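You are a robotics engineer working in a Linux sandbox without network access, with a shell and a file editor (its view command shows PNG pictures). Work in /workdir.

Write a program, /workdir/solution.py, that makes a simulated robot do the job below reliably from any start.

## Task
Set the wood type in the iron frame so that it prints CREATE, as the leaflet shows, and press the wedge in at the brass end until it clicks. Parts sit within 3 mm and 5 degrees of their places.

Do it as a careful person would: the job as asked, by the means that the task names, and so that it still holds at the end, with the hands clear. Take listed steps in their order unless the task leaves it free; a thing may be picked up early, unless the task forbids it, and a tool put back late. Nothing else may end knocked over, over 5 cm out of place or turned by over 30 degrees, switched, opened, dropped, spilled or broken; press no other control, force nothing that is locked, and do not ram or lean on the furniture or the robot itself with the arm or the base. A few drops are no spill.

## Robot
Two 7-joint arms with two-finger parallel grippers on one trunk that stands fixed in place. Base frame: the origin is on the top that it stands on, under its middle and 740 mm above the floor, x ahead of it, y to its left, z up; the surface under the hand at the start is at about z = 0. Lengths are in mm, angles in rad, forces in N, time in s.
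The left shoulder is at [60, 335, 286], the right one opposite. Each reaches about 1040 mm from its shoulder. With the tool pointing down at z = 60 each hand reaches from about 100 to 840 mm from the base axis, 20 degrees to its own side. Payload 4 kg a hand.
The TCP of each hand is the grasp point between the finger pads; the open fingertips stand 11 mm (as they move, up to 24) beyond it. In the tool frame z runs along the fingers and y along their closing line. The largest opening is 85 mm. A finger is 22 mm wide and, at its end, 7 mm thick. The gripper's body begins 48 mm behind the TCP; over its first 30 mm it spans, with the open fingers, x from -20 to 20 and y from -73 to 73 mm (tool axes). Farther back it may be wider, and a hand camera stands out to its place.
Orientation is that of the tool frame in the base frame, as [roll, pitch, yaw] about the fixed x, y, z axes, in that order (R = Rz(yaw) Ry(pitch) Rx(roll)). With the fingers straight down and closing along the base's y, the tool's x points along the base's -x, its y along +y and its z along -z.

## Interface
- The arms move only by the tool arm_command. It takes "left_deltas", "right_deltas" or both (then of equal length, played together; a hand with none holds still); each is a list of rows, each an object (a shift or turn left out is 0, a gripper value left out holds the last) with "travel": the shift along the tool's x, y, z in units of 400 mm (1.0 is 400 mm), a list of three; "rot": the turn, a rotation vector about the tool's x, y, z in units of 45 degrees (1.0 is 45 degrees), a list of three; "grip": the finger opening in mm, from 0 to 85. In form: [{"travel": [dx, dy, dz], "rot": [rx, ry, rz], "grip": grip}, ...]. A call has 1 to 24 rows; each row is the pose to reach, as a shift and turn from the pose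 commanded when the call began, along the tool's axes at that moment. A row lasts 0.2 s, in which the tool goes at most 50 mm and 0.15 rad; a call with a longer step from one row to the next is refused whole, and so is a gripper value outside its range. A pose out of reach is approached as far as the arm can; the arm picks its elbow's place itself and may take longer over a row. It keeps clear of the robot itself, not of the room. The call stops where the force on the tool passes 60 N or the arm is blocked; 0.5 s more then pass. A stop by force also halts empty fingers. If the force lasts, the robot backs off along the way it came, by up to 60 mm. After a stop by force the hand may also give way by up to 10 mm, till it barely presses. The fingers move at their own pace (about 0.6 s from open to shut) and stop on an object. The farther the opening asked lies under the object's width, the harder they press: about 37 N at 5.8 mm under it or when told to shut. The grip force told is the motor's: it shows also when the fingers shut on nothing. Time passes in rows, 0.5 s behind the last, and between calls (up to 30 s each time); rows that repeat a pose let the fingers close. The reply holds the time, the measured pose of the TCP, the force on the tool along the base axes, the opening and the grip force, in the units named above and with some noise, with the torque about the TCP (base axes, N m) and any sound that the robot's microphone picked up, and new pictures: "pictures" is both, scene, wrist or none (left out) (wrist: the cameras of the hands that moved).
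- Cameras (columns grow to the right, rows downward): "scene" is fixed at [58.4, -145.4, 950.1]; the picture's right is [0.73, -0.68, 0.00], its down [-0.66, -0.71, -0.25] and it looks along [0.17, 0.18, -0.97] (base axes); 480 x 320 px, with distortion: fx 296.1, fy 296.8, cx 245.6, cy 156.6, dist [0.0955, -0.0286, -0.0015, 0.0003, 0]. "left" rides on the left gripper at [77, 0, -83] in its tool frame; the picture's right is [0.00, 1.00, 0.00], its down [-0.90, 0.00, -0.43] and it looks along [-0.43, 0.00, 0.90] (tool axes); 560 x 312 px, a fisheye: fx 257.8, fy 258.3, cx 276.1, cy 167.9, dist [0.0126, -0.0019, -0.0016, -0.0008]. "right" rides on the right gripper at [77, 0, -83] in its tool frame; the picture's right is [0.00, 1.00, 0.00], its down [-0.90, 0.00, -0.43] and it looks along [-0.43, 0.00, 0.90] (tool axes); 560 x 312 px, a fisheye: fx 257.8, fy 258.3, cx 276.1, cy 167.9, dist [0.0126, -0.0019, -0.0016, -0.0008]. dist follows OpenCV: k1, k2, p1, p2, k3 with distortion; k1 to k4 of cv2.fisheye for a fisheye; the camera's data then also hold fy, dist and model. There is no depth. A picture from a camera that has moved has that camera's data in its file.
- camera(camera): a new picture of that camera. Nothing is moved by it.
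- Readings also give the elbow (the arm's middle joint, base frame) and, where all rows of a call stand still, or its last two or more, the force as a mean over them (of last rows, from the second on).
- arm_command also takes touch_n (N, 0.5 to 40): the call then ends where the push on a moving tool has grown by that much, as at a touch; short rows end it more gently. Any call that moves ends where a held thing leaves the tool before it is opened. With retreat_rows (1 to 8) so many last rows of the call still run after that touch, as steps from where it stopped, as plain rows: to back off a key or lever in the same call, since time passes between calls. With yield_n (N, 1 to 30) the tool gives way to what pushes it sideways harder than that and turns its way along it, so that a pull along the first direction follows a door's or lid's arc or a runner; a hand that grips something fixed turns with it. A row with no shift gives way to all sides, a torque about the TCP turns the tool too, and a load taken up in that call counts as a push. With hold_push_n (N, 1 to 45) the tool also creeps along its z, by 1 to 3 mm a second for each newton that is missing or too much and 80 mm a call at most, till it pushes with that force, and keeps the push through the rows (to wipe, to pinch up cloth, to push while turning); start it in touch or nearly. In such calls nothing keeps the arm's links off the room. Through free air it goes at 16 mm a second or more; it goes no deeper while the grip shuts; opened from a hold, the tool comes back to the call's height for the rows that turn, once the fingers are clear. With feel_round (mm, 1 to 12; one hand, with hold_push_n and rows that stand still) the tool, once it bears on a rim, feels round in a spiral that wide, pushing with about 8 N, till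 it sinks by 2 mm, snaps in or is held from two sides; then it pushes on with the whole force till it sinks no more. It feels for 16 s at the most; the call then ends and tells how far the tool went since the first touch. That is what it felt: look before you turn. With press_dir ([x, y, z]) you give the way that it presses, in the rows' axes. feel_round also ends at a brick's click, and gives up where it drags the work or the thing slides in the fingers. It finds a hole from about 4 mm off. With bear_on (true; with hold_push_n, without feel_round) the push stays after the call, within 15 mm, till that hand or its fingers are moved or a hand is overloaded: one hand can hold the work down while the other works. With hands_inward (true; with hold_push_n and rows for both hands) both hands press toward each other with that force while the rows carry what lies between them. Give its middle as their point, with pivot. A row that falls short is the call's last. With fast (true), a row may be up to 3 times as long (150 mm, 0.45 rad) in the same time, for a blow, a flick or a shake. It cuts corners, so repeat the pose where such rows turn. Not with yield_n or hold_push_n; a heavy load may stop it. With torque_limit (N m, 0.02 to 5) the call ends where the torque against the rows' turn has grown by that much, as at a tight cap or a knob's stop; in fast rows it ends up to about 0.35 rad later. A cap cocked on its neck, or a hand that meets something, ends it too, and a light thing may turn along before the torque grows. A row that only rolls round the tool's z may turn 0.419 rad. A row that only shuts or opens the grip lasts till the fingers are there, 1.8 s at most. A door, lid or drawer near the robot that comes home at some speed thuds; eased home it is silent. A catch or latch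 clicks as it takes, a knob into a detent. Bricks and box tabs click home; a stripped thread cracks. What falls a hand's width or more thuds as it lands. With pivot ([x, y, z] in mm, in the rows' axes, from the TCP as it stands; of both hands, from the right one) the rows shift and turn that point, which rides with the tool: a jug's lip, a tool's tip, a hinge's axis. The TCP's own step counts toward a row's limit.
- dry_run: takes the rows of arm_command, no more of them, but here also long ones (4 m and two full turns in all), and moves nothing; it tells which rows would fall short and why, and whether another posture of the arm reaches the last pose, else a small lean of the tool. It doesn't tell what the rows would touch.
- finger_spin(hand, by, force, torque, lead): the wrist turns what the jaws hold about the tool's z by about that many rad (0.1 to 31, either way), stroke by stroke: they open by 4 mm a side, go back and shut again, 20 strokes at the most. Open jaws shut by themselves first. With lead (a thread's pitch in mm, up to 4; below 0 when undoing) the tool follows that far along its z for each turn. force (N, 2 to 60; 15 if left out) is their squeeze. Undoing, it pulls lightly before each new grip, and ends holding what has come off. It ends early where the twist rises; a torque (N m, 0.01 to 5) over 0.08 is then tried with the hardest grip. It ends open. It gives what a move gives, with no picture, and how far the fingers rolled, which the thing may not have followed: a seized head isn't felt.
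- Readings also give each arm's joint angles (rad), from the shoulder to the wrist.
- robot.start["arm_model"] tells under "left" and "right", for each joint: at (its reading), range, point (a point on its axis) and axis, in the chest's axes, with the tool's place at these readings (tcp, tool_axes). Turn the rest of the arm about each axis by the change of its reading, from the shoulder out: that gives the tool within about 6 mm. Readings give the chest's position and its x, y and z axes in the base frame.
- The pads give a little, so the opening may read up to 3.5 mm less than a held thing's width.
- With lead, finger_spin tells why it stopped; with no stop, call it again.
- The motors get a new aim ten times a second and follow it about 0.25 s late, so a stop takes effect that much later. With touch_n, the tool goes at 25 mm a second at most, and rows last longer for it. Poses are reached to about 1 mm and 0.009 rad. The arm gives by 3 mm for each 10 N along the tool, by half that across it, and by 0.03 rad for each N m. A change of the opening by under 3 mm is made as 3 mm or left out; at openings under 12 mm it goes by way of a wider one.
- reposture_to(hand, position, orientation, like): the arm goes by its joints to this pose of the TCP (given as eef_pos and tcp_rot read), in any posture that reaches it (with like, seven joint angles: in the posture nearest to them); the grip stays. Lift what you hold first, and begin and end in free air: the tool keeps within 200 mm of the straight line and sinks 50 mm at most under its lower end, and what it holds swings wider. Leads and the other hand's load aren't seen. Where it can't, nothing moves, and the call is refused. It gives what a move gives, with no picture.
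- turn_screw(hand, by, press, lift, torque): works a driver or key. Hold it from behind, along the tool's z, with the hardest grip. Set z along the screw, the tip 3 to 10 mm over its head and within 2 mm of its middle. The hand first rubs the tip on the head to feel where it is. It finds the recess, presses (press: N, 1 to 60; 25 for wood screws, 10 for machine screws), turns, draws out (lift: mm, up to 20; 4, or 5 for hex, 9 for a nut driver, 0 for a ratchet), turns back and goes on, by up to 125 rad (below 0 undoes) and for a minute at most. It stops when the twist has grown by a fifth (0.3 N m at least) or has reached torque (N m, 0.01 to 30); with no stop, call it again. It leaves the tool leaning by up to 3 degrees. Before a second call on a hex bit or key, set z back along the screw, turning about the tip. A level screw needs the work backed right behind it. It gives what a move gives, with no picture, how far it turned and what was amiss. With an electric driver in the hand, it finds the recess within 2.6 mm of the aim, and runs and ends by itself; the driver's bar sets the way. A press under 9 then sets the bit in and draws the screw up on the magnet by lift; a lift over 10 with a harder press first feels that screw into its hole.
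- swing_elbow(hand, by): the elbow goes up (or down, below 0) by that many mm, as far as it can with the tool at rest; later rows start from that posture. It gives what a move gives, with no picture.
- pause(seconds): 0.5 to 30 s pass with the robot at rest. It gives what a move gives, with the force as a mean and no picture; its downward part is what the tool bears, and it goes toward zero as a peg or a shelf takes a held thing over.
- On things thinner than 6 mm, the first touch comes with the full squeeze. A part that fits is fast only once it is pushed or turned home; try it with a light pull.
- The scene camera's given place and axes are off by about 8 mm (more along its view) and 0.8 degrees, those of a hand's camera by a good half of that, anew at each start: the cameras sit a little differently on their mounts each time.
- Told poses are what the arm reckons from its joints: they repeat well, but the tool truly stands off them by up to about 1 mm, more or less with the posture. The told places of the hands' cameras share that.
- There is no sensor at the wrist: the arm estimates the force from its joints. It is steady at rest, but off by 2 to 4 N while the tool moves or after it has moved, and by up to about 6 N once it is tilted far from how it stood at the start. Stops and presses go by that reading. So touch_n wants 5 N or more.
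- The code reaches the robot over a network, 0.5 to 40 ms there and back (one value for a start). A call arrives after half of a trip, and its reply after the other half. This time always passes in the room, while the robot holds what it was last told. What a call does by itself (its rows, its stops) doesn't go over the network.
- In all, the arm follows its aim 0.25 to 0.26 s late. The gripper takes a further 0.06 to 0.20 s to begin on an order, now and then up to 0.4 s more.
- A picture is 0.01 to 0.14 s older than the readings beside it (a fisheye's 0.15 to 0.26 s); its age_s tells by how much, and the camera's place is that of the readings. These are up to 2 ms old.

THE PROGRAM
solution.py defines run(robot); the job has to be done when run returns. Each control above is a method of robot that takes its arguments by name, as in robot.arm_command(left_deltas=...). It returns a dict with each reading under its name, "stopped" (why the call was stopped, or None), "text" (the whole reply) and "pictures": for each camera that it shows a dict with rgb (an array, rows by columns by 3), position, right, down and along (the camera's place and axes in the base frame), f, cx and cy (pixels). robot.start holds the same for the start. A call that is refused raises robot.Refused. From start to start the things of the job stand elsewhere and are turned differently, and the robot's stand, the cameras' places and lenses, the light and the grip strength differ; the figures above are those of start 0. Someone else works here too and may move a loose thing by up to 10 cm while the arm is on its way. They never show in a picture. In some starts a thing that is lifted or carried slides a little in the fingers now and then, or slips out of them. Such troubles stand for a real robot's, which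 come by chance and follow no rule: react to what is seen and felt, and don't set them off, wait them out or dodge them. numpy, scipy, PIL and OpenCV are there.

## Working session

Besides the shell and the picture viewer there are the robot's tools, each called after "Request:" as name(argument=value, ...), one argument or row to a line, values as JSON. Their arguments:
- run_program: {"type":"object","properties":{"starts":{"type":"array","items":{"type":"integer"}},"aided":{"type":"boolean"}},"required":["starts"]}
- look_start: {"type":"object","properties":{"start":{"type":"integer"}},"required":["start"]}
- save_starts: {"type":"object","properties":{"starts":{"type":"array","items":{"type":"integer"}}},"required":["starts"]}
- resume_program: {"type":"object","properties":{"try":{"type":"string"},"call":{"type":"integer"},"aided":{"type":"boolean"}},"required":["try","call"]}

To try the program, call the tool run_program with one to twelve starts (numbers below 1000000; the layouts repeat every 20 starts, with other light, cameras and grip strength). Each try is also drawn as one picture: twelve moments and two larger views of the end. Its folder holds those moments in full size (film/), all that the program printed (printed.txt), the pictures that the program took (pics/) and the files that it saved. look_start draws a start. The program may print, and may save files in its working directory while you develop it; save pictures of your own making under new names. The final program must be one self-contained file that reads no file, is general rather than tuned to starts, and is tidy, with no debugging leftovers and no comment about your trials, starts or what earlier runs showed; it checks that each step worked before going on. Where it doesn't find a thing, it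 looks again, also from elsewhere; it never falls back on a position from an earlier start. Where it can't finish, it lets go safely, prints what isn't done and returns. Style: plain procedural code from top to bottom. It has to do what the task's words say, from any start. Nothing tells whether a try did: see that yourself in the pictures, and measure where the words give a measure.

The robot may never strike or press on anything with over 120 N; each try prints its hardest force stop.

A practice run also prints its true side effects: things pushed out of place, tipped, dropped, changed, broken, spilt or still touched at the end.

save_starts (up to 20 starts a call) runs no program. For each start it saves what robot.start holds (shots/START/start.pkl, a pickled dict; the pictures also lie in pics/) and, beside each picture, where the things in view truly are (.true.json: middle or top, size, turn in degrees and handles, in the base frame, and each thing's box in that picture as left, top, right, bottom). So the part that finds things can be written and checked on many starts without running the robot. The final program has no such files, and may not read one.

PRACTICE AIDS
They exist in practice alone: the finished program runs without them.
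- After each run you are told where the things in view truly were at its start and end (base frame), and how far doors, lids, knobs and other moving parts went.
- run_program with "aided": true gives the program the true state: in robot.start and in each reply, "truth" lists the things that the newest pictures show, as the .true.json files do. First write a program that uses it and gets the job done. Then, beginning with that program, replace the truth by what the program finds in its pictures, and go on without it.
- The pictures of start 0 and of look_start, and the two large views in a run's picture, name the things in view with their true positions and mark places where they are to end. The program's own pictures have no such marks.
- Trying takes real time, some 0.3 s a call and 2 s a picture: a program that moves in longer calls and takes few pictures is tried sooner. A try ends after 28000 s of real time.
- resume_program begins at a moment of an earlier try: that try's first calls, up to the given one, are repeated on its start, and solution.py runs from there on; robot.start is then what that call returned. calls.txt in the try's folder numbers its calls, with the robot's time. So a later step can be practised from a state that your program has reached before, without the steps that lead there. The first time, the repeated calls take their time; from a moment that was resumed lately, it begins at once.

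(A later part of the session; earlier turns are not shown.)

```bash
cd /workdir; cat p3_motion.py
```

```text
# ---------------------------------------------------------------- moving the arms
# A stance is [x, y, z, yaw, lean]: the place of the fingertips, the heading that the hand's camera looks in
# (counted on through full turns), and the lean about the closing line (above 0 the camera rises).

def note(reply):
    readings.update({key: value for key, value in reply.items() if key.startswith(('left_', 'right_'))})
    return reply


def opening(hand):
    return readings[hand + '_grip_width']


def tool_now(hand):
    return {'pos': readings[hand + '_eef_pos'] + offsets[hand],
            'rot': Rotation.from_euler('xyz', readings[hand + '_tcp_rot']).as_matrix()}


def tool_at(stance):
    rot = turn(UP * stance[3]) @ turn([0, stance[4] + PI, 0])
    return {'pos': stance[:3] - TIP * rot[:, 2], 'rot': rot}


def stance_of(tool, near_yaw):
    yaw = math.atan2(-tool['rot'][0, 1], tool['rot'][1, 1])
    lean = math.atan2(-tool['rot'][:, 2] @ heading(yaw), -tool['rot'][2, 2])
    return np.array([*to_base(tool, [0, 0, TIP]), near_yaw + wrap(yaw - near_yaw), lean])


def stance_holding(held, body, near_yaw):
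    """The stance in which what is held (told in the tool's axes) stands like the body."""
    rot = body['rot'] @ held['rot'].T
    return stance_of({'pos': body['pos'] - rot @ held['pos'], 'rot': rot}, near_yaw)


def at_height(stance, height):
    return np.array([*stance[:2], height, *stance[3:]])


def aim_at_reading(hand):
    """Takes the pose that is read for the commanded one; the last joint tells how far the wrist is wound."""
    tool = tool_now(hand)
    near_yaw = bearing(hand, tool['pos']) + SIDE[hand] * (PI - readings[hand + '_joint angles'][6])
    aims[hand] = dict(tool, yaw=stance_of(tool, near_yaw)[3], count=1)


def stance_now(hand):
    return stance_of(aims[hand], aims[hand]['yaw'])


def bearing(hand, place):
    return math.atan2(place[1] - SHOULDER[hand][1], place[0] - SHOULDER[hand][0])


def upright_at(hand, stance):
    """The stance without its lean, and close by the shoulder raised as far as the folded arm needs."""
    fold = 265 ** 2 - np.sum((stance[:2] - SHOULDER[hand][:2]) ** 2)
    lowest = SHOULDER[hand][2] - WRIST - TIP + math.sqrt(max(fold, 0))
    return np.array([*stance[:2], max(stance[2], lowest), stance[3], 0])


def is_far(start, goal):
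    return np.linalg.norm((goal - start)[:2]) > 50 or abs(goal[3] - start[3]) > 0.5


def stances_along(hand, way, step, swing):
    """Stances a step apart. A hand that leans far comes upright to travel: else its wrist may flip over."""
    stances = [stance_now(hand)]
    for stop in way:
        ends = [upright_at(hand, end) for end in (stances[-1], stop) if abs(end[4]) > 0.3 and is_far(stances[-1], stop)]
        for goal in (*ends, stop):
            start, change = stances[-1], goal - stances[-1]
            count = math.ceil(max(np.linalg.norm(change[:3]) / step + TIP * abs(change[4]) / step,
                                  np.linalg.norm(change[3:]) / swing, 1))
            stances += [start + change * (i + 1) / count for i in range(count)]
    return stances[1:]


def rows_for(hand, stances):
    aim = aims[hand]
    return [{'travel': (to_own(aim, tool['pos']) / 400).tolist(),
             'rot': (Rotation.from_matrix(aim['rot'].T @ tool['rot']).as_rotvec() / (PI / 4)).tolist()}
            for tool in map(tool_at, stances)]


def lift_elbow(robot, hand):
    """An elbow that has swung aside stays so, and would sweep the room: this takes it back up."""
    aside = heading(bearing(hand, to_base(tool_now(hand), [0, 0, -WRIST])) + PI / 2)
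    if abs((readings[hand + '_elbow'] - SHOULDER[hand]) @ aside) > 70:
        with contextlib.suppress(robot.Refused):
            note(robot.swing_elbow(hand=hand, by=250))


def level(robot, hand):
    """Turns the closing line level again if a move that was cut short has left it askew."""
    askew = Rotation.from_matrix(aims[hand]['rot'].T @ tool_at(stance_now(hand))['rot']).as_rotvec()
    if np.linalg.norm(askew) > 0.06:
        shares = np.linspace(0, 1, math.ceil(np.linalg.norm(askew) / 0.135) + 1)[1:]
        note(robot.arm_command(**{hand + '_deltas': [{'rot': (share * askew / (PI / 4)).tolist()} for share in shares]}))
        aim_at_reading(hand)


def move(robot, hand, goal, step=40.0, grip=None, **options):
    """Moves in a straight line to a stance and tells whether the hand got there.

    Rows count from the commanded pose, which isn't told: it is reckoned here and trimmed by the readings.
    """
    level(robot, hand)
    stances = stances_along(hand, [np.array(goal, float)], step, 0.13)
    far = is_far(stance_now(hand), goal)
    while stances:
        most = 24
        if far:
            lift_elbow(robot, hand)
            most = 2 if SIDE[hand] * readings[hand + '_elbow'][1] > 400 else 12
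        count = sum(abs(bearing(hand, stance) - bearing(hand, stances[0])) < 0.4 for stance in stances[:most])
        part, stances = stances[:count], stances[count:]
        rows = [row if grip is None else dict(row, grip=float(grip)) for row in rows_for(hand, part)]
        reply = note(robot.arm_command(**{hand + '_deltas': rows}, **options))
        sounds.append(str(reply.get('heard') or ''))
        asked, now = tool_at(part[-1]), tool_now(hand)
        shift, twist = now['pos'] - asked['pos'], Rotation.from_matrix(now['rot'] @ asked['rot'].T).as_rotvec()
        if reply['stopped'] or np.linalg.norm(shift) > 4 or np.linalg.norm(twist) > 0.04:
            aim_at_reading(hand)
            return False
        count = min(aims[hand]['count'] + 1, 12)
        aims[hand] = {'pos': asked['pos'] + shift / count, 'rot': turn(twist / count) @ asked['rot'],
                      'yaw': part[-1][3], 'count': count}
    return True


def set_grip(robot, hand, width):
    note(robot.arm_command(**{hand + '_deltas': [{'grip': float(width)}]}))
    return opening(hand)


def rise(robot, hand, height, step=20.0):
    for _ in range(2):
        if stance_now(hand)[2] < height - 1:
            move(robot, hand, at_height(stance_now(hand), height), step)


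def look(robot, hand):
    note(robot.pause(seconds=0.5))
    picture = robot.camera(camera=hand)['pictures'][hand]
    return make_view(hand, picture, tool_now(hand), opening(hand))


def strain(hand, stance):
    """How awkward a stance is for the arm: 0 where it is at ease, and infinite where it must not go.

    The elbow tends into the plane of the tool. It has to stay by its shoulder, and the wrist has to stay bent.
    """
    tool = tool_at(stance)
    arm, fingers = to_base(tool, [0, 0, -WRIST]) - SHOULDER[hand], tool['rot'][:, 2]
    span = np.linalg.norm(arm)
    roll = SIDE[hand] * (stance[3] - bearing(hand, stance))
    if not (248 < span < 730 and 0.15 < roll < 6.5 and arm[0] > 30):
        return math.inf
    along, slant = (UPPER_ARM ** 2 - FOREARM ** 2 + span ** 2) / (2 * span), arm @ fingers / span
    elbow = arm * along / span + (arm * slant / span - fingers) * math.sqrt((UPPER_ARM ** 2 - along ** 2) / (1 - slant ** 2))
    bend = math.acos(slant) - math.acos((span - along) / FOREARM)
    if bend < 0.1 + 0.3 * abs(stance[4]) or SIDE[hand] * elbow[1] > 160:
        return math.inf
    behind = -elbow @ heading(bearing(hand, stance))
    excess = max(0, 270 - span, span - 690, 110 - arm[0], behind - 15, SIDE[hand] * elbow[1] - 90)
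    return excess / 30 + max(0, 0.5 - roll, roll - 4.6)


def least_strain(hand, stance):
    """The strain of a stance with the wrist wound the better way."""
    roll = (SIDE[hand] * (stance[3] - bearing(hand, stance)) - 0.16) % (2 * PI) + 0.16
    return strain(hand, np.array([*stance[:3], bearing(hand, stance) + SIDE[hand] * roll, stance[4]]))


@functools.cache
def hand_shape(gap):
    """Points on the fingers, their links, the gripper's body, its camera and the wrist, in the tool's axes."""
    pieces = [((-11, 0, 11), (gap / 2 + 1, gap / 2 + 7), (TIP - 10, TIP)), ((-14, 14), (gap / 2, gap / 2 + 22), (-10,)),
              ((-20, 20), (0, 25, 50, 73), (-48,)), ((-45, 45), (0, 22, 45), (-140, -110, -80)),
              ((65, 85, 105), (0, 15, 30), (-70,)), ((-55, 55), (55,), (-WRIST,))]
    return np.array([[x, side * y, z] for piece in pieces for x, y, z in itertools.product(*piece) for side in (-1, 1)])


def clear_of_leaflet(stance):
    x, y, z = to_base(tool_at(stance), hand_shape(85)).T
    return bool(np.all((x < np.interp(y, *scene['leaflet']) - 12 + 0.3 * z) | (z > 300)))


def obstructed(points, part):
    """Whether any of the points lies in the top, a tray, the frame or any part but this one."""
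    for body in (scene['frame'], *scene['line'], *scene['parts']):
        if body is not part and np.all(np.abs(to_own(body, points)) < body['size'] / 2 + 1.5, axis=-1).any():
            return True
    for tray in scene['trays']:
        outward = np.abs(to_own(tray, points))[:, :2].max(axis=-1)
        if np.any((outward < 129) & (points[:, 2] < np.where(outward > 116, 12.5, TRAY_FLOOR + 2))):
            return True
    return points[:, 2].min() < 2


def windings(hand, way):
    """The ways through these stances that differ by full turns of the wrist, each with its strain."""
    ways = [(0.0, [])]
    for i, stance in enumerate(way):
        longer = []
        for cost, chosen in ways:
            last = chosen[-1] if chosen else stance_now(hand)
            yaw = last[3] + wrap(stance[3] - last[3])
            for turns in (0,) if i and abs(yaw - last[3]) < 1e-6 and np.allclose(last[:2], stance[:2], atol=50) else (0, -1, 1):
                wound = np.array([*stance[:3], yaw + 2 * PI * turns, stance[4]])
                longer.append((max(cost, strain(hand, wound)) + 0.02 * abs(turns), chosen + [wound]))
        ways = [entry for entry in longer if entry[0] < math.inf]
    return ways


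def choose(robot, options, tries=14):
    """Of the options (cost, hand, way, extra), the cheapest that the arm can follow, as (hand, way, extra)."""
    for hand in SIDE:
        if wrist_flipped(hand):
            park(robot, hand)
    ranked = sorted(((cost + more + 0.2 * (hand in parked), hand, wound, extra) for cost, hand, way, extra in options
                     for more, wound in windings(hand, way)), key=lambda option: option[0])
    for _, hand, way, extra in ranked:
        if tries == 0:
            break
        if not all(map(clear_of_leaflet, stances_along(hand, way, 40, 0.3))):
            continue
        tries -= 1
        if not park(robot, OTHER[hand]):
            continue
        lift_elbow(robot, hand)
        ladder = (stances_along(hand, way, step, step / 130) for step in (70, 100, 140, 190, 260))
        stances = next((stances for stances in ladder if len(stances) <= 24), None)
        if stances and not robot.dry_run(**{hand + '_deltas': rows_for(hand, stances)}).get(hand + ' hand would fall short'):
            parked.discard(hand)
            return hand, way, extra
    return None


def reposture(robot, hand, place):
    """Goes to a place high up by the joints, into the posture with the elbow up and the wrist unwound."""
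    tool = tool_at(np.array([*place, bearing(hand, place) + SIDE[hand] * PI / 2, 0]))
    with contextlib.suppress(robot.Refused):
        note(robot.reposture_to(hand=hand, position=tool['pos'].tolist(),
                                orientation=Rotation.from_matrix(tool['rot']).as_euler('xyz').tolist(),
                                like=[-SIDE[hand] * bearing(hand, place), 0.3, 0.0, 1.3, 0.0, 1.5, 1.6]))
        aim_at_reading(hand)


def shift_to(robot, hand, place):
    here = stance_now(hand)
    return move(robot, hand, [*place, here[3] + bearing(hand, place) - bearing(hand, here), 0], step=48)


def wrist_flipped(hand):
    return abs(readings[hand + '_joint angles'][4]) > 1.7


def park(robot, hand):
    """Takes the hand up and out to its own side, where the other arm can pass, and tells whether it is there."""
    if hand in parked:
        return True
    rise(robot, hand, 140)
    move(robot, hand, upright_at(hand, stance_now(hand)))
    aside = 0 if wrist_flipped(hand) else np.clip(SIDE[hand] * stance_now(hand)[1], 0, 400)
    above, place = [390, aside * SIDE[hand], 330], [430, 450 * SIDE[hand], 390]
    if not shift_to(robot, hand, above):
        rise(robot, hand, 330)
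    if wrist_flipped(hand):
        reposture(robot, hand, [330, 0, 380])
    reposture(robot, hand, place)
    if np.linalg.norm(stance_now(hand)[:3] - place) < 30 or shift_to(robot, hand, place):
        parked.add(hand)
    return hand in parked


def look_at(robot, place, height, yaws, hands=tuple(SIDE)):
    """A picture of a place from the fingertips' given height, in the first of the headings that is at ease."""
    options = []
    for (rank, yaw), hand, out in itertools.product(enumerate(yaws), hands, (0, 55, -45)):
        x, y, _ = place + (30 - 0.2 * height) * heading(yaw) + out * heading(bearing(hand, place))
        stance = upright_at(hand, np.array([x, y, height, yaw, 0]))
        options.append((0.1 * rank + (abs(out) + stance[2] - height) / 40, hand, [stance], None))
    chosen = choose(robot, options, tries=12)
    if chosen is None:
        return None
    hand, way, _ = chosen
    rise(robot, hand, min(height, 70))
    move(robot, hand, way[0], grip=85)
    return look(robot, hand)
```

```bash
cd /workdir; cat p4_job.py
```

```text
# ---------------------------------------------------------------- looking round

def survey(robot):
    """Finds the trays and the leaflet from high above each side, and returns the pictures."""
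    views, scene['trays'] = [], []
    for hand in SIDE:
        rise(robot, hand, 330)
        for aside in (170, 240, 310):
            move(robot, hand, [300, aside * SIDE[hand], 330, SIDE[hand] * PI / 2, 0], grip=85)
            views.append(look(robot, hand))
            tray = find_tray(views[-1])
            if tray:
                scene['trays'].append(dict(tray, view=views[-1]))
                break
    scene['leaflet'] = find_leaflet(views)
    return views


def locate_frame(robot):
    """Looks for the frame from high up, from one side after another."""
    for place, yaw in itertools.product(([290, 40], [290, 150], [290, -70]), (PI / 2, -PI / 2)):
        view = look_at(robot, np.array([*place, 0]), 270, [yaw, yaw + 0.4, yaw - 0.4])
        frame = view and find_frame(view)
        if frame:
            place_frame(frame)
            return True
    return False


def calibrate(robot, hand):
    """Fits the mount of a hand's camera, and the frame with it, to pictures of the frame from its four sides."""
    frame, views = scene['frame'], []
    yaws = [yaw_of(frame) + k * PI / 2 for k in range(4)]
    for k in sorted(range(4), key=lambda k: SIDE[hand] * (yaws[k] - bearing(hand, frame['pos'])) % (2 * PI)):
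        for ahead, height in [(0, 110)] if k % 2 else [(45, 55), (-65, 55)]:
            views.append(look_at(robot, frame['pos'] + ahead * heading(yaws[k]), height, yaws[k] + np.array([0, 0.4, -0.4]), [hand]))
    views, fits = [view for view in views if view], []
    if len(views) < 4:
        return None
    for shift in itertools.product((0, -6, 6), (0, -6, 6), (0,)):
        mounts[hand] = np.zeros(6)
        fit = fit_body(dict(frame, pos=frame['pos'] + shift), views, [10, 10, 0, 0, 0, 0.1], [24, 16, 10, 6, 4, 3, 3], calibrate=True)
        fits.append(dict(fit, mount=mounts[hand]))
        if fit['match'] > 0.9:
            break
    best = max(fits, key=lambda fit: fit['match'])
    mounts[hand] = best['mount'] * (best['match'] > 0.75)
    return best if best['match'] > 0.75 else None


def get_bearings(robot):
    """Finds the frame and calibrates both cameras. Each arm reckons its place a little off: the first one's counts."""
    views, first = survey(robot), None
    for hand in SIDE:
        frame = calibrate(robot, hand) if first else None
        for attempt in range(3):
            if not frame and attempt:
                park(robot, hand)
            frame = frame or (locate_frame(robot) and calibrate(robot, hand))
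        if not frame:
            return False
        if first and np.linalg.norm(first['pos'] - frame['pos']) < 5:
            offsets[hand] = first['pos'] - frame['pos']
            aims[hand]['pos'] += offsets[hand]
        else:
            first = scene['frame'] = frame
    scene['trays'] = [find_tray(tray['view']) or tray for tray in scene['trays']]
    scene['leaflet'] = find_leaflet(views)
    return True


def check_line(robot):
    """Looks at the frame and reads what stands in it, and what lies on and around it."""
    for attempt in range(3):
        yaw = yaw_of(scene['frame']) + PI / 2
        view = look_at(robot, scene['frame']['pos'], 110, yaw + np.roll([0, PI, 0.5, PI + 0.5, -0.5, PI - 0.5], -attempt))
        if view:
            frame = fit_body(scene['frame'], [view], [6, 6, 0, 0, 0, 0.06], [16, 10, 6, 3, 2, 2], blockers=scene['line'])
            if frame['match'] > 0.55:
                place_frame(frame)
                scene['line'] = read_line(view)
                scene['parts'] = [part for part in scene['parts']
                                  if all(np.linalg.norm(part['pos'] - seated['pos']) > 10 for seated in scene['line'])]
                find_parts(view, frame['pos'], 150)
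                return True
        locate_frame(robot)
    return False


def search(robot, name):
    """Looks over the trays and the top around them, from ever other sides, until the part or a stray shows."""
    places = [tray['pos'] for tray in scene['trays']] + [np.array([x, y, 0]) for y in (40, 300, -240, 480, -420) for x in (220, 380)]
    for yaw, place in itertools.product((PI / 2, -PI / 2), places):
        yaw *= np.sign(place[1])
        view = look_at(robot, place, 190, yaw + np.array([0, 0.6, -0.6, PI / 2, -PI / 2]))
        if view and any(part['name'] in (name, 'stray') for part in find_parts(view, place, 190)):
            return


def examine(robot, place, name):
    """Works out from all round how a part lies, taking it for the named one unless its face tells otherwise."""
    yaws = np.arange(4) * PI / 2 + scene['luck'].uniform(0, PI / 2)
    views = [view for view in (look_at(robot, place, 75, yaw + np.array([0, 0.4, -0.4])) for yaw in yaws) if view]
    if len(views) < 2:
        return None
    read = name != 'wedge' and read_together(place, views)
    read = read and fit_body(read, views, [1.5, 1.5, 2, 0.15, 0.15, 0.05], [5, 3, 2])
    if read and (read['match'] > 0.45 or read['score'] > 0.85):
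        return read
    body = fit_lying(name, place, views)
    if body['match'] < 0.47:
        return None
    if name == 'wedge':
        return body
    poses = [dict(body, rot=body['rot'] @ turn([0, k * PI / 2, 0])) for k in (0, 2, 1, 3)]
    for pose in poses:
        x, y, z = pose['rot'][:, 2]
        if abs(z) < 0.75 and max(ink_on(views, other) for other in poses) < 0.35:
            yaw = math.atan2(-y, -x)
            view = look_at(robot, body['pos'] - 50 * heading(yaw), 60, yaw + np.array([0, 0.4, -0.4, 0.8, -0.8]))
            views += [view] if view else []
    pose = max(poses, key=lambda pose: ink_on(views, pose) - 0.14 * pose['rot'][2, 2])
    return fit_body(pose, views, [1, 1, 1, 0, 0, 0.03], [4, 3, 2, 2])


# ---------------------------------------------------------------- planning a grasp

def forget(part):
    scene['parts'] = [other for other in scene['parts'] if other is not part]


def carry_height():
    return max([31, *map(top_of, scene['parts'])]) + 20


def grasp_of(part, axis, flip, lean, shifts):
    """A stance that takes the part across one of its axes and nothing else, as deep as there is room, and the
    opening to come with. It lies off the part's middle by the first of the shifts that allows this."""
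    closing, width = part['rot'][:, axis], part['size'][axis]
    yaw = math.atan2(closing[1], closing[0]) - PI / 2
    along = tool_at(np.array([0, 0, 0, yaw + flip, lean]))['rot'][:, 2]
    for shift, gap, depth in itertools.product(shifts, (width + 16, width + 7), (2.5, 1, -1, -3, -5)):
        stance = np.array([*(part['pos'] + shift * heading(yaw) + depth * along), yaw + flip, lean])
        if not obstructed(to_base(tool_at(stance), np.vstack([hand_shape(gap), hand_shape(width)])), part):
            return stance, gap
    return None, None


def plan_setting(robot, part):
    """The best way to take an upright part straight to its place, held towards the brass end to spare its neighbour."""
    slot, options = slot_of(len(scene['line'])), []
    variants = [part, turned_round(part)] if part['name'] in ('flower', 'wedge') else [part]
    forget(part)
    for body, flip, lean in itertools.product(variants, (0, PI), (0, 0.12, -0.12)):
        grasp, gap = grasp_of(body, 1, flip, lean, [-max(0, 13.5 - part['size'][0] / 2)])
        if grasp is not None:
            held = relative_to(tool_at(grasp), body)
            goal = stance_holding(held, seated_at(part['name'], slot), 0)
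            way = [at_height(grasp, grasp[2] + 51), grasp, at_height(grasp, carry_height()), at_height(goal, carry_height()), goal]
            cost = 8 * abs(lean) + (slot if flip else -slot) / 150 + scene['luck'].uniform(0, scene['setbacks'])
            options += [(cost, hand, way, (held, gap)) for hand in SIDE]
    scene['parts'].append(part)
    return choose(robot, options)


def free_spots(part):
    """Level places with room around them, nearest first."""
    ring = level_grid([0, 0, 2.5], (48, 48), 8).reshape(-1, 3)
    spots = sorted(level_grid([310, 30, 0], (100, 400), 20).reshape(-1, 3), key=lambda spot: np.linalg.norm(spot - part['pos']))
    chosen = []
    for spot in spots:
        spot[2] = floor_under(spot)
        if all(np.linalg.norm(spot - other) > 45 for other in chosen) and not obstructed(spot + ring, part):
            chosen.append(spot)
    return chosen[:14]


def within_reach(hand, stance):
    return least_strain(hand, stance) < math.inf and clear_of_leaflet(stance)


def strain_of_righting(part):
    """The strain of the grasp that turns a part up from its side: the hand has to lean out over its face."""
    x, y, z = part['rot'][:, 2]
    if abs(z) > 0.75:
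        return 0
    grasps = [np.array([*part['pos'], math.atan2(y, x) + flip + slack, lean])
              for flip, lean in ((0, 0.7), (PI, -0.55)) for slack in (-0.15, 0.15)]
    return min(3, *(max(least_strain(hand, grasp) if within_reach(hand, grasp) else math.inf for grasp in pair)
                    for hand in SIDE for pair in (grasps[:2], grasps[2:])))


def turnings_of(part):
    """The grasps of a part, each with a lean to let go at; best are those that leave its face most nearly upwards.

    Set down on an edge, a part falls onto the side that its middle lies over.
    """
    turnings, leans = [], (0, 0.15, -0.17, 0.35, -0.35, 0.7, -0.55)
    for axis, flip, lean in itertools.product(range(3), (0, PI), leans):
        grasp, gap = grasp_of(part, axis, flip, lean, (0, -3, 3, -6.5, 6.5)) if abs(part['rot'][2, axis]) < 0.6 else (None, None)
        for hand, new_lean in itertools.product(SIDE, leans if grasp is not None else ()):
            held = relative_to(tool_at(grasp), part)
            upward = carried_by(tool_at(np.array([*grasp[:4], new_lean])), held)['rot'][2]
            shares = np.abs(upward) / part['size']
            _, second, top = shares.argsort()
            quarter_turns = 1 - np.sign(upward[top]) * (top == 2)
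            cost = 6 * quarter_turns + 4 * shares[second] / shares[top] + (abs(lean) + abs(new_lean)) / 2
            cost += 6 * abs(part['rot'][2, axis]) + 0.6 * (axis != 1) + least_strain(hand, grasp)
            if shares[second] < 0.6 * shares[top] and within_reach(hand, grasp):
                turnings.append((cost, hand, grasp, gap, held, new_lean, np.abs(upward) @ part['size'] / 2))
    return sorted(turnings, key=lambda turning: turning[0])


def plan_moving(robot, part):
    """The best way to set a part down flat on a free place, turning its face upwards as far as one grasp can."""
    turnings, spots, height, options = turnings_of(part), free_spots(part), carry_height() + 20, []
    for cost, hand, grasp, gap, held, lean, half_height in turnings[:10] + [t for t in turnings[10:] if abs(t[5]) < 0.2][:8]:
        goals = []
        for spot, yaw in itertools.product(spots, np.arange(12) * PI / 6):
            goal = np.array([0, 0, 0, yaw, lean])
            goal[:3] = spot + half_height * UP - carried_by(tool_at(goal), held)['pos']
            if within_reach(hand, goal):
                goals.append((np.linalg.norm(spot - part['pos']) / 400 + least_strain(hand, goal) + scene['luck'].uniform(0, 0.4)
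                              + strain_of_righting(carried_by(tool_at(goal), held)), goal))
        goals = (entry for entry in sorted(goals, key=lambda entry: entry[0])
                 if not obstructed(to_base(tool_at(entry[1]), hand_shape(gap)) + UP, part))
        for extra, goal in itertools.islice(goals, 3):
            way = [at_height(grasp, grasp[2] + 51), grasp, at_height(grasp, height), at_height(goal, height), goal]
            options.append((cost + extra + scene['luck'].uniform(0, scene['setbacks'] / 3), hand, way, (held, gap)))
    return choose(robot, options, tries=50)


# ---------------------------------------------------------------- handling the parts

def holds(hand, held):
    return abs(opening(hand) - np.abs(held['rot'][1]) @ held['size']) < 4.5


def let_go(robot, hand, gap):
    set_grip(robot, hand, gap)
    rise(robot, hand, carry_height() + 20)


def pick(robot, hand, way, held, gap, part):
    """Checks from just above that the part is still there, and lifts it. Returns the stance that took it."""
    rise(robot, hand, carry_height() + 10)
    if not move(robot, hand, at_height(way[0], max(way[0][2], carry_height() + 10)), grip=gap):
        return None
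    view, expected = look(robot, hand), carried_by(tool_at(way[1]), held)
    if part['name'] != 'wedge' and expected['rot'][2, 2] > 0.97:
        seen = read_block(view, expected['pos'], 10, [part['name']], yaw_of(expected) + np.radians(np.arange(-12, 13, 3)))
        there = seen['score'] > LEGIBLE
        seen = fit_body(seen, [view], [1, 1, 0, 0, 0, 0.03], [3, 2, 2])
    else:
        seen = fit_body(expected, [view], [2, 2, 0, 0, 0, 0.03], [6, 4, 2, 2])
        there = seen['match'] > 0.5 * part['match']
    if not there:
        return None
    grasp = np.array([*to_base(seen, to_own(expected, way[1][:3])), *way[1][3:]])
    grasp[3] += Rotation.from_matrix(seen['rot'] @ expected['rot'].T).as_rotvec()[2]
    if move(robot, hand, at_height(grasp, grasp[2] + 25), step=15, touch_n=12) and move(robot, hand, grasp, step=3, touch_n=10):
        set_grip(robot, hand, gap - 28)
        if holds(hand, held):
            forget(part)
            move(robot, hand, at_height(grasp, way[2][2]), step=12)
            return grasp
    let_go(robot, hand, gap)
    return None


def put_down(robot, hand, held, gap, goal):
    """Carries the part over a place, lowers it until it bears, and lets go."""
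    if move(robot, hand, at_height(goal, stance_now(hand)[2]), step=25) and holds(hand, held):
        if move(robot, hand, at_height(goal, goal[2] + 8), step=4, touch_n=13):
            move(robot, hand, at_height(goal, goal[2] - 1), step=1, touch_n=6)
    if holds(hand, held):
        rise(robot, hand, stance_now(hand)[2] + 1.1)
    let_go(robot, hand, gap)


def seat(robot, hand, held):
    """Lowers the held part into the frame a little short of its place, slides it home and lets go."""
    index, name, yaw = len(scene['line']), held['name'], stance_now(hand)[3]
    slot = slot_of(index)
    clearance = 5 + (slot_of(index - 1) - to_own(scene['frame'], scene['line'][-1]['pos'])[0] if index else 0)

    def stance(along, aside, foot):
        body = seated_at(name, along)
        goal = stance_holding(held, dict(body, pos=to_base(body, [0, aside, foot - POCKET_FLOOR])), yaw)
        return at_height(goal, max(goal[2], RIM + 1.5 + 11 * abs(goal[4])))

    above = corners_of(carried_by(aims[hand], held))[:, 2].min()
    for aside in (0, 0.8, -0.8, 1.6, -1.6):
        if not (move(robot, hand, stance(slot - clearance, 0, above), step=25) and holds(hand, held)):
            return False
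        view = look(robot, hand)
        part = fit_body(carried_by(view['tool'], held), [dict(view, opening=view['opening'] + 8)], [3, 1.5, 0, 0, 0, 0],
                        [9, 6, 4, 3, 2], axes=view['tool']['rot'])
        frame = fit_body(scene['frame'], [view], [1.5, 3, 0, 0, 0, 0.02], [10, 6, 4, 2, 2], axes=scene['frame']['rot'],
                         blockers=[part, *scene['line']])
        if frame['match'] < 0.5 or not holds(hand, held):
            return False
        place_frame(frame)
        held = dict(held, pos=relative_to(view['tool'], part)['pos']) if part['match'] > 0.3 else held
        along = slot - clearance
        lowered = move(robot, hand, stance(along, aside, 36), step=10) and move(robot, hand, stance(along, aside, RIM + 5), step=3, touch_n=8)
        if lowered and name == 'wedge':
            move(robot, hand, stance(slot + 2, aside, RIM + 5), step=1, touch_n=6)
            along = to_own(scene['frame'], carried_by(tool_now(hand), held)['pos'])[0] - 1
            move(robot, hand, stance(along, aside, RIM + 5), step=1)
        if lowered and holds(hand, held):
            move(robot, hand, stance(along, aside, POCKET_FLOOR + 3.5), step=1.5, touch_n=8)
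        if not holds(hand, held):
            return False
        foot = corners_of(carried_by(tool_now(hand), held))[:, 2].min()
        if foot < RIM - 3:
            if name != 'wedge':
                move(robot, hand, stance(slot + 0.7, aside, max(foot, POCKET_FLOOR + 3.5)), step=1.2, touch_n=8)
            let_go(robot, hand, 42)
            scene['line'].append(seated_at(name, slot))
            return True
        rise(robot, hand, stance(along, 0, above)[2], step=10)
        clearance += 1
    return False


def look_again(robot, place):
    view = look_at(robot, place, 150, scene['luck'].uniform(0, PI / 2) + np.arange(4) * PI / 2)
    if view:
        find_parts(view, place, 170)


def next_part(robot, name):
    """What lies in the frame out of turn comes first, then the named part, then a stray; what has failed before, later."""
    def rank(part):
        along, aside, _ = to_own(scene['frame'], part['pos'])
        order = along / 300 + 0.7 * (part['name'] != 'stray') if abs(along) < 108 and abs(aside) < 36 else (
            {name: 1.5, 'stray': 2.5}.get(part['name'], math.inf))
        return order + 1.2 * sum(np.linalg.norm(part['pos'] - place) < 20 for place in scene['failed'])

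    if min(map(rank, scene['parts']), default=math.inf) > 4.5:
        search(robot, name)
    return min((part for part in scene['parts'] if rank(part) < math.inf), key=rank, default=None)


def advance(robot):
    """One step towards the next part of the line: sets it, or rights it, or clears its way. Tells whether it went well."""
    name = LINE[len(scene['line'])]
    found = next_part(robot, name)
    if found is None:
        return False
    scene['failed'].append(found['pos'])
    part = found
    if 'stuck' not in found and (found['name'] in ('stray', 'wedge') or scene['setbacks']):
        part = examine(robot, found['pos'], name if found['name'] == 'stray' else found['name'])
    forget(found)
    if part is None:
        look_again(robot, found['pos'])
        return False
    upright = part['rot'][2, 2] > 0.99
    if upright:
        standing = floor_under(part['pos']) + 10.5
        part = dict(part, rot=turn(UP * yaw_of(part)),
                    pos=np.array([*part['pos'][:2], standing]) if abs(part['pos'][2] - standing) < 4 else part['pos'])
    scene['parts'].append(part)
    setting = upright and part['name'] == name and plan_setting(robot, part)
    plan = setting or plan_moving(robot, part)
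    if not plan:
        return False
    hand, way, (held, gap) = plan
    grasp = pick(robot, hand, way, held, gap, part)
    done = False
    if grasp is not None:
        scene['failed'].pop()
    if grasp is not None and holds(hand, held):
        done = setting and move(robot, hand, way[3], step=25) and seat(robot, hand, held)
        if not done and holds(hand, held):
            put_down(robot, hand, held, gap, grasp if setting else way[4])
            done = not setting and abs(way[4][4] - grasp[4]) > 0.5
    forget(part)
    place = stance_now(hand)[:3]
    let_go(robot, hand, max(gap, opening(hand)))
    count = len(scene['line'])
    if not (done and setting):
        look_again(robot, place)
    return check_line(robot) and done and len(scene['line']) >= count


def press_wedge(robot):
    """Presses the wedge down with shut fingers, held clear of the flower, until it clicks."""
    wedge = scene['line'][-1]
    place = to_base(wedge, [-6, 0, 0])[:2]
    chosen = choose(robot, [(0, hand, [np.array([*place, height, yaw_of(wedge) + flip, 0]) for height in (60, 28)], None)
                            for hand in SIDE for flip in (0, PI)])
    if chosen is None:
        return False
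    hand, way, _ = chosen
    if not (move(robot, hand, way[0], grip=0) and move(robot, hand, at_height(way[0], 34), step=4, touch_n=8)):
        rise(robot, hand, 70)
        return False
    sounds.clear()
    for force in (25, 36, 45):
        reply = note(robot.arm_command(**{hand + '_deltas': [{}] * 20}, hold_push_n=force))
        sounds.append(str(reply.get('heard') or ''))
        if any(sounds):
            break
    aim_at_reading(hand)
    rise(robot, hand, 70, step=8)
    return any(word in sound for sound in sounds for word in ('snap', 'click'))


# ---------------------------------------------------------------- the job

def set_type(robot):
    """Does the job and returns what is left undone, if anything."""
    if not (get_bearings(robot) and check_line(robot)):
        return 'the frame was not found, so no type is set'
    for tray in scene['trays']:
        view = look_at(robot, tray['pos'], 190, np.sign(tray['pos'][1]) * np.array([PI / 2, 2.2, 1, PI, 0]))
        if view:
            find_parts(view, tray['pos'], 190)
    for _ in range(60):
        if len(scene['line']) < len(LINE):
            went_well = advance(robot)
        else:
            went_well = press_wedge(robot)
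            if check_line(robot) and went_well and len(scene['line']) == len(LINE):
                return None
            if len(scene['line']) == len(LINE) and scene['setbacks'] % 2:
                wedge = scene['line'].pop()
                scene['parts'].append(dict(wedge, rot=wedge['rot'] @ turn([0, PI, 0]), match=0.3, stuck=True))
        scene['setbacks'] = 0 if went_well else scene['setbacks'] + 1
        if scene['setbacks'] > 10:
            break
        if scene['setbacks'] > 1:
            for hand in SIDE:
                park(robot, hand)
    missing = LINE[len(scene['line']):]
    return 'not set: ' + ', '.join(missing) if missing else 'the wedge has not clicked'


def withdraw(robot, hand):
    """Sets down whatever the hand still holds, and parks it."""
    if 8 < opening(hand) < 36 and readings[hand + '_grasp_force'] > 8:
        move(robot, hand, at_height(stance_now(hand), 6), step=3, touch_n=8)
        let_go(robot, hand, opening(hand) + 14)
    park(robot, hand)


def run(robot):
    note(robot.start)
    parked.clear()
    table_colours.clear()
    scene.update(frame=None, line=[], parts=[], failed=[], setbacks=0, luck=np.random.default_rng(0))
    for hand in SIDE:
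        offsets[hand], mounts[hand] = np.zeros(3), np.zeros(6)
        aim_at_reading(hand)
    try:
        undone = set_type(robot)
    except robot.Refused as refusal:
        undone = f'the robot refused a move ({refusal})'
    for hand in sorted(SIDE, key=lambda hand: stance_now(hand)[2]):
        with contextlib.suppress(robot.Refused):
            withdraw(robot, hand)
    print(f'Not done: {undone}.' if undone else 'CREATE is set and the wedge has clicked.')
```

```bash
cd /workdir; cat shim.py drop.py topple.py mk.sh rep.sh t10.py; ls runs/020_start11 runs/020_start11/film
```

```text
import pickle, sys, inspect, time
STOPS=[]; WIDE={'left':0,'right':0}; LOG=[]; TRUTH=[None]
NAMES={'iron type frame':'frame','flower block':'flower','red wedge':'wedge',**{f'letter {c.lower()} block':c for c in 'CREATNK'}}
class Spy:
    def __init__(s,r): s.r=r; s.truth=None; s.n=0; s.t=0
    def __getattr__(s,n):
        f=getattr(s.r,n)
        if n in('start','Refused'): return f
        def g(**k):
            try: out=f(**k); s.n+=1
            except s.r.Refused as e: print('    REFUSED',n,e); raise
            if out.get('truth') and n=='camera': s.truth=TRUTH[0]=out['truth']
            if n=='camera':
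                h=k['camera']; t=tool_now(h)
                LOG.append(dict(tag='/'.join(x.function for x in inspect.stack(0)[2:6] if x.function!='w'),h=h,pic=out['pictures'][h],pose=(t['pos'],t['rot']),truth=out.get('truth'),grip=opening(h),J=readings[h+'_joint angles'],elbow=readings[h+'_elbow'],mount=mounts[h].copy(),offset=offsets[h].copy(),call=s.n,scene={k:scene.get(k) for k in('frame','leaflet')}|{k:[{a:b for a,b in p.items() if a!='view'} for p in scene.get(k,[])] for k in ('line','parts','trays')}))
            for a in SIDE:
                if out.get(a+'_elbow'):
                    e=out[a+'_elbow'][1]*SIDE[a]; WIDE[a]=max(WIDE[a],e)
                    if e>500 and (a+'_deltas' in k): print('    WIDE #%d'%s.n,[x.function for x in inspect.stack(0)[1:4] if x.function not in('w','move','_move')][0],a,out[a+'_elbow'],out[a+'_eef_pos'],np.array(out[a+'_joint angles']))
            if n=='swing_elbow': print('    swing',k['hand'][0],readings[k['hand']+'_elbow'],'->',out.get(k['hand']+'_elbow'),np.subtract(out.get(k['hand']+'_eef_pos'),readings[k['hand']+'_eef_pos']))
            if n=='reposture_to': print('    REPOSTURE' if out.get('stopped') or wrist_flipped(k['hand']) else '    swing reposture',k['hand'],out.get('stopped'),np.array(readings[k['hand']+'_joint angles']),np.array(out[k['hand']+'_joint angles']),round(out['time']-s.t,1))
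            s.t=out.get('time',s.t)
            if out.get('stopped'): STOPS.append(s.n)
            if n=='dry_run':
                d=out.get('left hand would fall short') or out.get('right hand would fall short')
                if d: print('    dry:',list(k)[0][0],d[:110])
            elif out.get('stopped') or out.get('heard') or 'hold_push_n' in k:
                h=[a for a in SIDE if a+'_deltas' in k or k.get('hand')==a]
                print('    >#%d'%s.n,[x.function for x in inspect.stack(0)[1:4] if x.function not in('w','move','_move')][0],h[0][0] if h else '',str(out.get('stopped')).split(': ',1)[-1][:50],out.get('heard') or '',*[out.get(a+'_eef_pos') for a in h],*[out.get(a+'_wrist_force') for a in h],k.get('hold_push_n',''))
                if 'blocked' in str(out.get('stopped')): print('      BLOCKED',out['stopped'],[(out.get(a+'_elbow'),out.get(a+'_joint angles')) for a in h])
            return out
        return g
def brief(x):
    if isinstance(x,dict) and 'size' in x:
        t='%s(%.1f %.1f %.1f %.0f°%s%s%s)'%(x['name'],*x['pos'],math.degrees(yaw_of(x)),' up%s'%x['rot'][2].round(2).tolist() if x['rot'][2,2]<.999 else '',' m%.2f'%x['match'] if 'match' in x else '',' s%.2f'%x['score'] if 'score' in x else '')
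        return t+(' face%s'%x['rot'][:,2] if abs(x['rot'][2,2])<.9 else '')
    if isinstance(x,tuple) and len(x)==3: return '%s %s -> %s gap %d'%(x[0],x[1][1],x[1][-1],x[2][1])
    if isinstance(x,list): return ' '.join(map(brief,x))
    return str(x)
def spy_on(name):
    f=globals()[name]
    def w(*a,**k):
        if name=='advance': print('STEP #%d'%a[0].n,LINE[len(scene['line'])],'pic',len(LOG),'setbacks',scene['setbacks'])
        r=f(*a,**k)
        if name=='fit_body':
            if inspect.stack(0)[1].function in('seat','pick','check_line'): print('     fit',inspect.stack(0)[1].function,r['name'],to_own(a[0],r['pos'])[:2],'%.1f° m%.2f'%(math.degrees(wrap(yaw_of(r)-yaw_of(a[0]))),r['match']))
        elif name=='read_line': print('  line',' '.join('%s%+.0f'%(p['name'][0],to_own(scene['frame'],p['pos'])[0]-slot_of(i)) for i,p in enumerate(r)))
        elif name!='find_parts' or r: print('  '+name,brief(r))
        if name=='examine' and TRUTH[0]:
            t=min(TRUTH[0],key=lambda t:np.linalg.norm(t.get('centre',[0,0])[:2]-a[1][:2])+1e3*(t['name'] not in NAMES or 'frame' in t['name'])); print('     truth',t['name'],t.get('centre'),t.get('yaw'),'tilt',t.get('tilt'))
        return r
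    globals()[name]=w
_move=move
def move(robot,hand,goal,*a,**k):
    n=len(STOPS); r=_move(robot,hand,goal,*a,**k)
    if not r and n==len(STOPS): print('    SHORT #%d'%robot.n,inspect.stack(0)[1].function,hand,np.array(goal),stance_now(hand),np.array(readings[hand+'_joint angles']),readings[hand+'_elbow'])
    return r
_park=park
def park(robot,hand):
    was=hand in parked; r=_park(robot,hand)
    if not was: print('    swing park',hand,r,np.array(readings[hand+'_joint angles']))
    return r
for _n in 'advance calibrate locate_frame examine plan_setting plan_moving pick seat press_wedge find_parts read_line fit_body search'.split(): spy_on(_n)
_run=run
def run(robot):
    np.set_printoptions(precision=1,suppress=True,linewidth=200)
    try: _run(Spy(robot))
    except Exception:
        import traceback; print(traceback.format_exc()); raise
    finally:
        pickle.dump(LOG,open('log.pkl','wb')); print('pictures',len(LOG),'cpu',round(time.process_time()),'widest elbow',WIDE); print('.'*2330)

# practice harness: let go of some parts on the way, over the frame, the line or other blocks
_pick=pick
def pick(robot,hand,way,held,gap,part):
    g=_pick(robot,hand,way,held,gap,part)
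    if 'rng' not in scene:
        scene['rng']=rng=np.random.default_rng(int(abs(robot.start['left_eef_pos'][0]*1000+robot.start['right_eef_pos'][2]*10)))
        scene['todrop']=set(rng.choice(8,3,replace=False).tolist())
    rng=scene['rng']; i=len(scene['line'])
    if g is not None and i in scene['todrop'] and holds(hand,held):
        scene['todrop'].discard(i)
        kind=rng.choice(['line','slot','rim','block','trayrim'],p=[.3,.2,.25,.15,.1]); f=scene['frame']
        if kind=='line': p=to_base(f,[rng.uniform(slot_of(i),91),rng.uniform(-12,12),0])
        if kind=='slot': p=to_base(f,[rng.uniform(-90,slot_of(i)),rng.uniform(-6,6),0])
        if kind=='rim': p=to_base(f,[rng.uniform(-99,99),rng.choice([-1,1])*rng.uniform(18,36),0])
        if kind=='block': p=min(scene['parts'],key=lambda q:np.linalg.norm(q['pos']-g[:3]))['pos']+rng.uniform(-18,18,3)
        if kind=='trayrim':
            t=min(scene['trays'],key=lambda q:np.linalg.norm(q['pos']-g[:3])); p=to_base(t,[rng.uniform(-90,50),-np.sign(t['pos'][1])*rng.uniform(112,130),0])
        s=way[3].copy(); s[:2]=p[:2]
        if kind in('block','trayrim'): s[3]=g[3]
        else: s[3]+=rng.uniform(-.5,.5)*(kind!='slot' or .3)
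        move(robot,hand,s,step=25); set_grip(robot,hand,gap)
        robot.camera(camera=hand); LOG.pop()
        print('DROP',part['name'],kind,to_own(f,p)[:2],[(t['name'],t['centre'],t['yaw'],t['tilt']) for t in TRUTH[0] or [] if NAMES.get(t['name'])==part['name']])
        set_grip(robot,hand,gap-28)
        if rng.random()<.7: move(robot,hand,way[3],step=25)
    return g

# practice harness: topple some parts first with the program's own moves
TOPPLE=[[('C',2),('wedge',2)],[('R',1),('wedge',1),('T',1)],[('A',2),('C',1)],[('E',2),('flower',1)]]
_advance=advance
def advance(robot):
    if not scene.get('toppled'):
        scene['toppled']=True
        k=int(robot.start['left_eef_pos'][0]*10)%4
        for name,n in TOPPLE[k]:
            part=[p for p in scene['parts'] if p['name']==name][0]
            for i in range(n):
                found=min(scene['parts'],key=lambda p:np.linalg.norm(p['pos']-part['pos']))
                true=examine(robot,found['pos'],name); forget(found)
                part=dict(true,rot=true['rot']@turn([0,PI,0]),match=.2)
                if name in 'RT' or (name=='wedge' and n==1): part=dict(part,rot=true['rot']@turn([PI/2,0,0]),size=true['size'][[0,2,1]]); part['name']='wedge'
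                scene['parts'].append(part)
                hand,way,(held,gap)=plan_moving(robot,part)
                rise(robot,hand,70); move(robot,hand,way[0],grip=gap); move(robot,hand,way[1],step=8,touch_n=15); set_grip(robot,hand,gap-28); forget(part); move(robot,hand,way[2],step=12)
                put_down(robot,hand,held,gap,way[4])
                part=dict(part,pos=stance_now(hand)[:3]*[1,1,0]); look_again(robot,part['pos'])
                print('TRUTH',[(t['name'],t['centre'],t['tilt']) for t in TRUTH[0] or [] if t.get('tilt',0)>10])
        print('TOPPLED at call',robot.n)
    return _advance(robot)
cat p1_core.py p2_find.py p3_motion.py p4_job.py $@ > solution.py && python -m pyflakes solution.py 2>/dev/null | head; python -c "import solution"; wc -l solution.py
# short report of runs: sh rep.sh 015
for d in runs/$1_start*; do echo "== $d"; grep -v swing $d/printed.txt | grep -v "fit \|^  line\|advance\|dry:\|seat True\|^  pick \[\|plan_setting [lr]\|find_parts\|setbacks 0\|locate_frame True\|^\.\.\.\|press_wedge True" | cut -c1-${2:-150} | head -${3:-45}; done
exec(open('t6.py').read())
def replay(run):
    L=load(run)
    for h in SIDE: mounts[h]=[l for l in L if l['h']==h][-1]['mount']
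    return L
def at(l):
    scene.update({k:v for k,v in l['scene'].items()}); return l['view']
runs/020_start11:
calls.txt
film
film.png
log.pkl
pics
printed.txt
solution.py

runs/020_start11/film:
00_0s.png
01_45s.png
02_97s.png
03_216s.png
04_343s.png
05_537s.png
06_740s.png
07_912s.png
08_1144s.png
09_1570s.png
10_1938s.png
11_2275s.png
```

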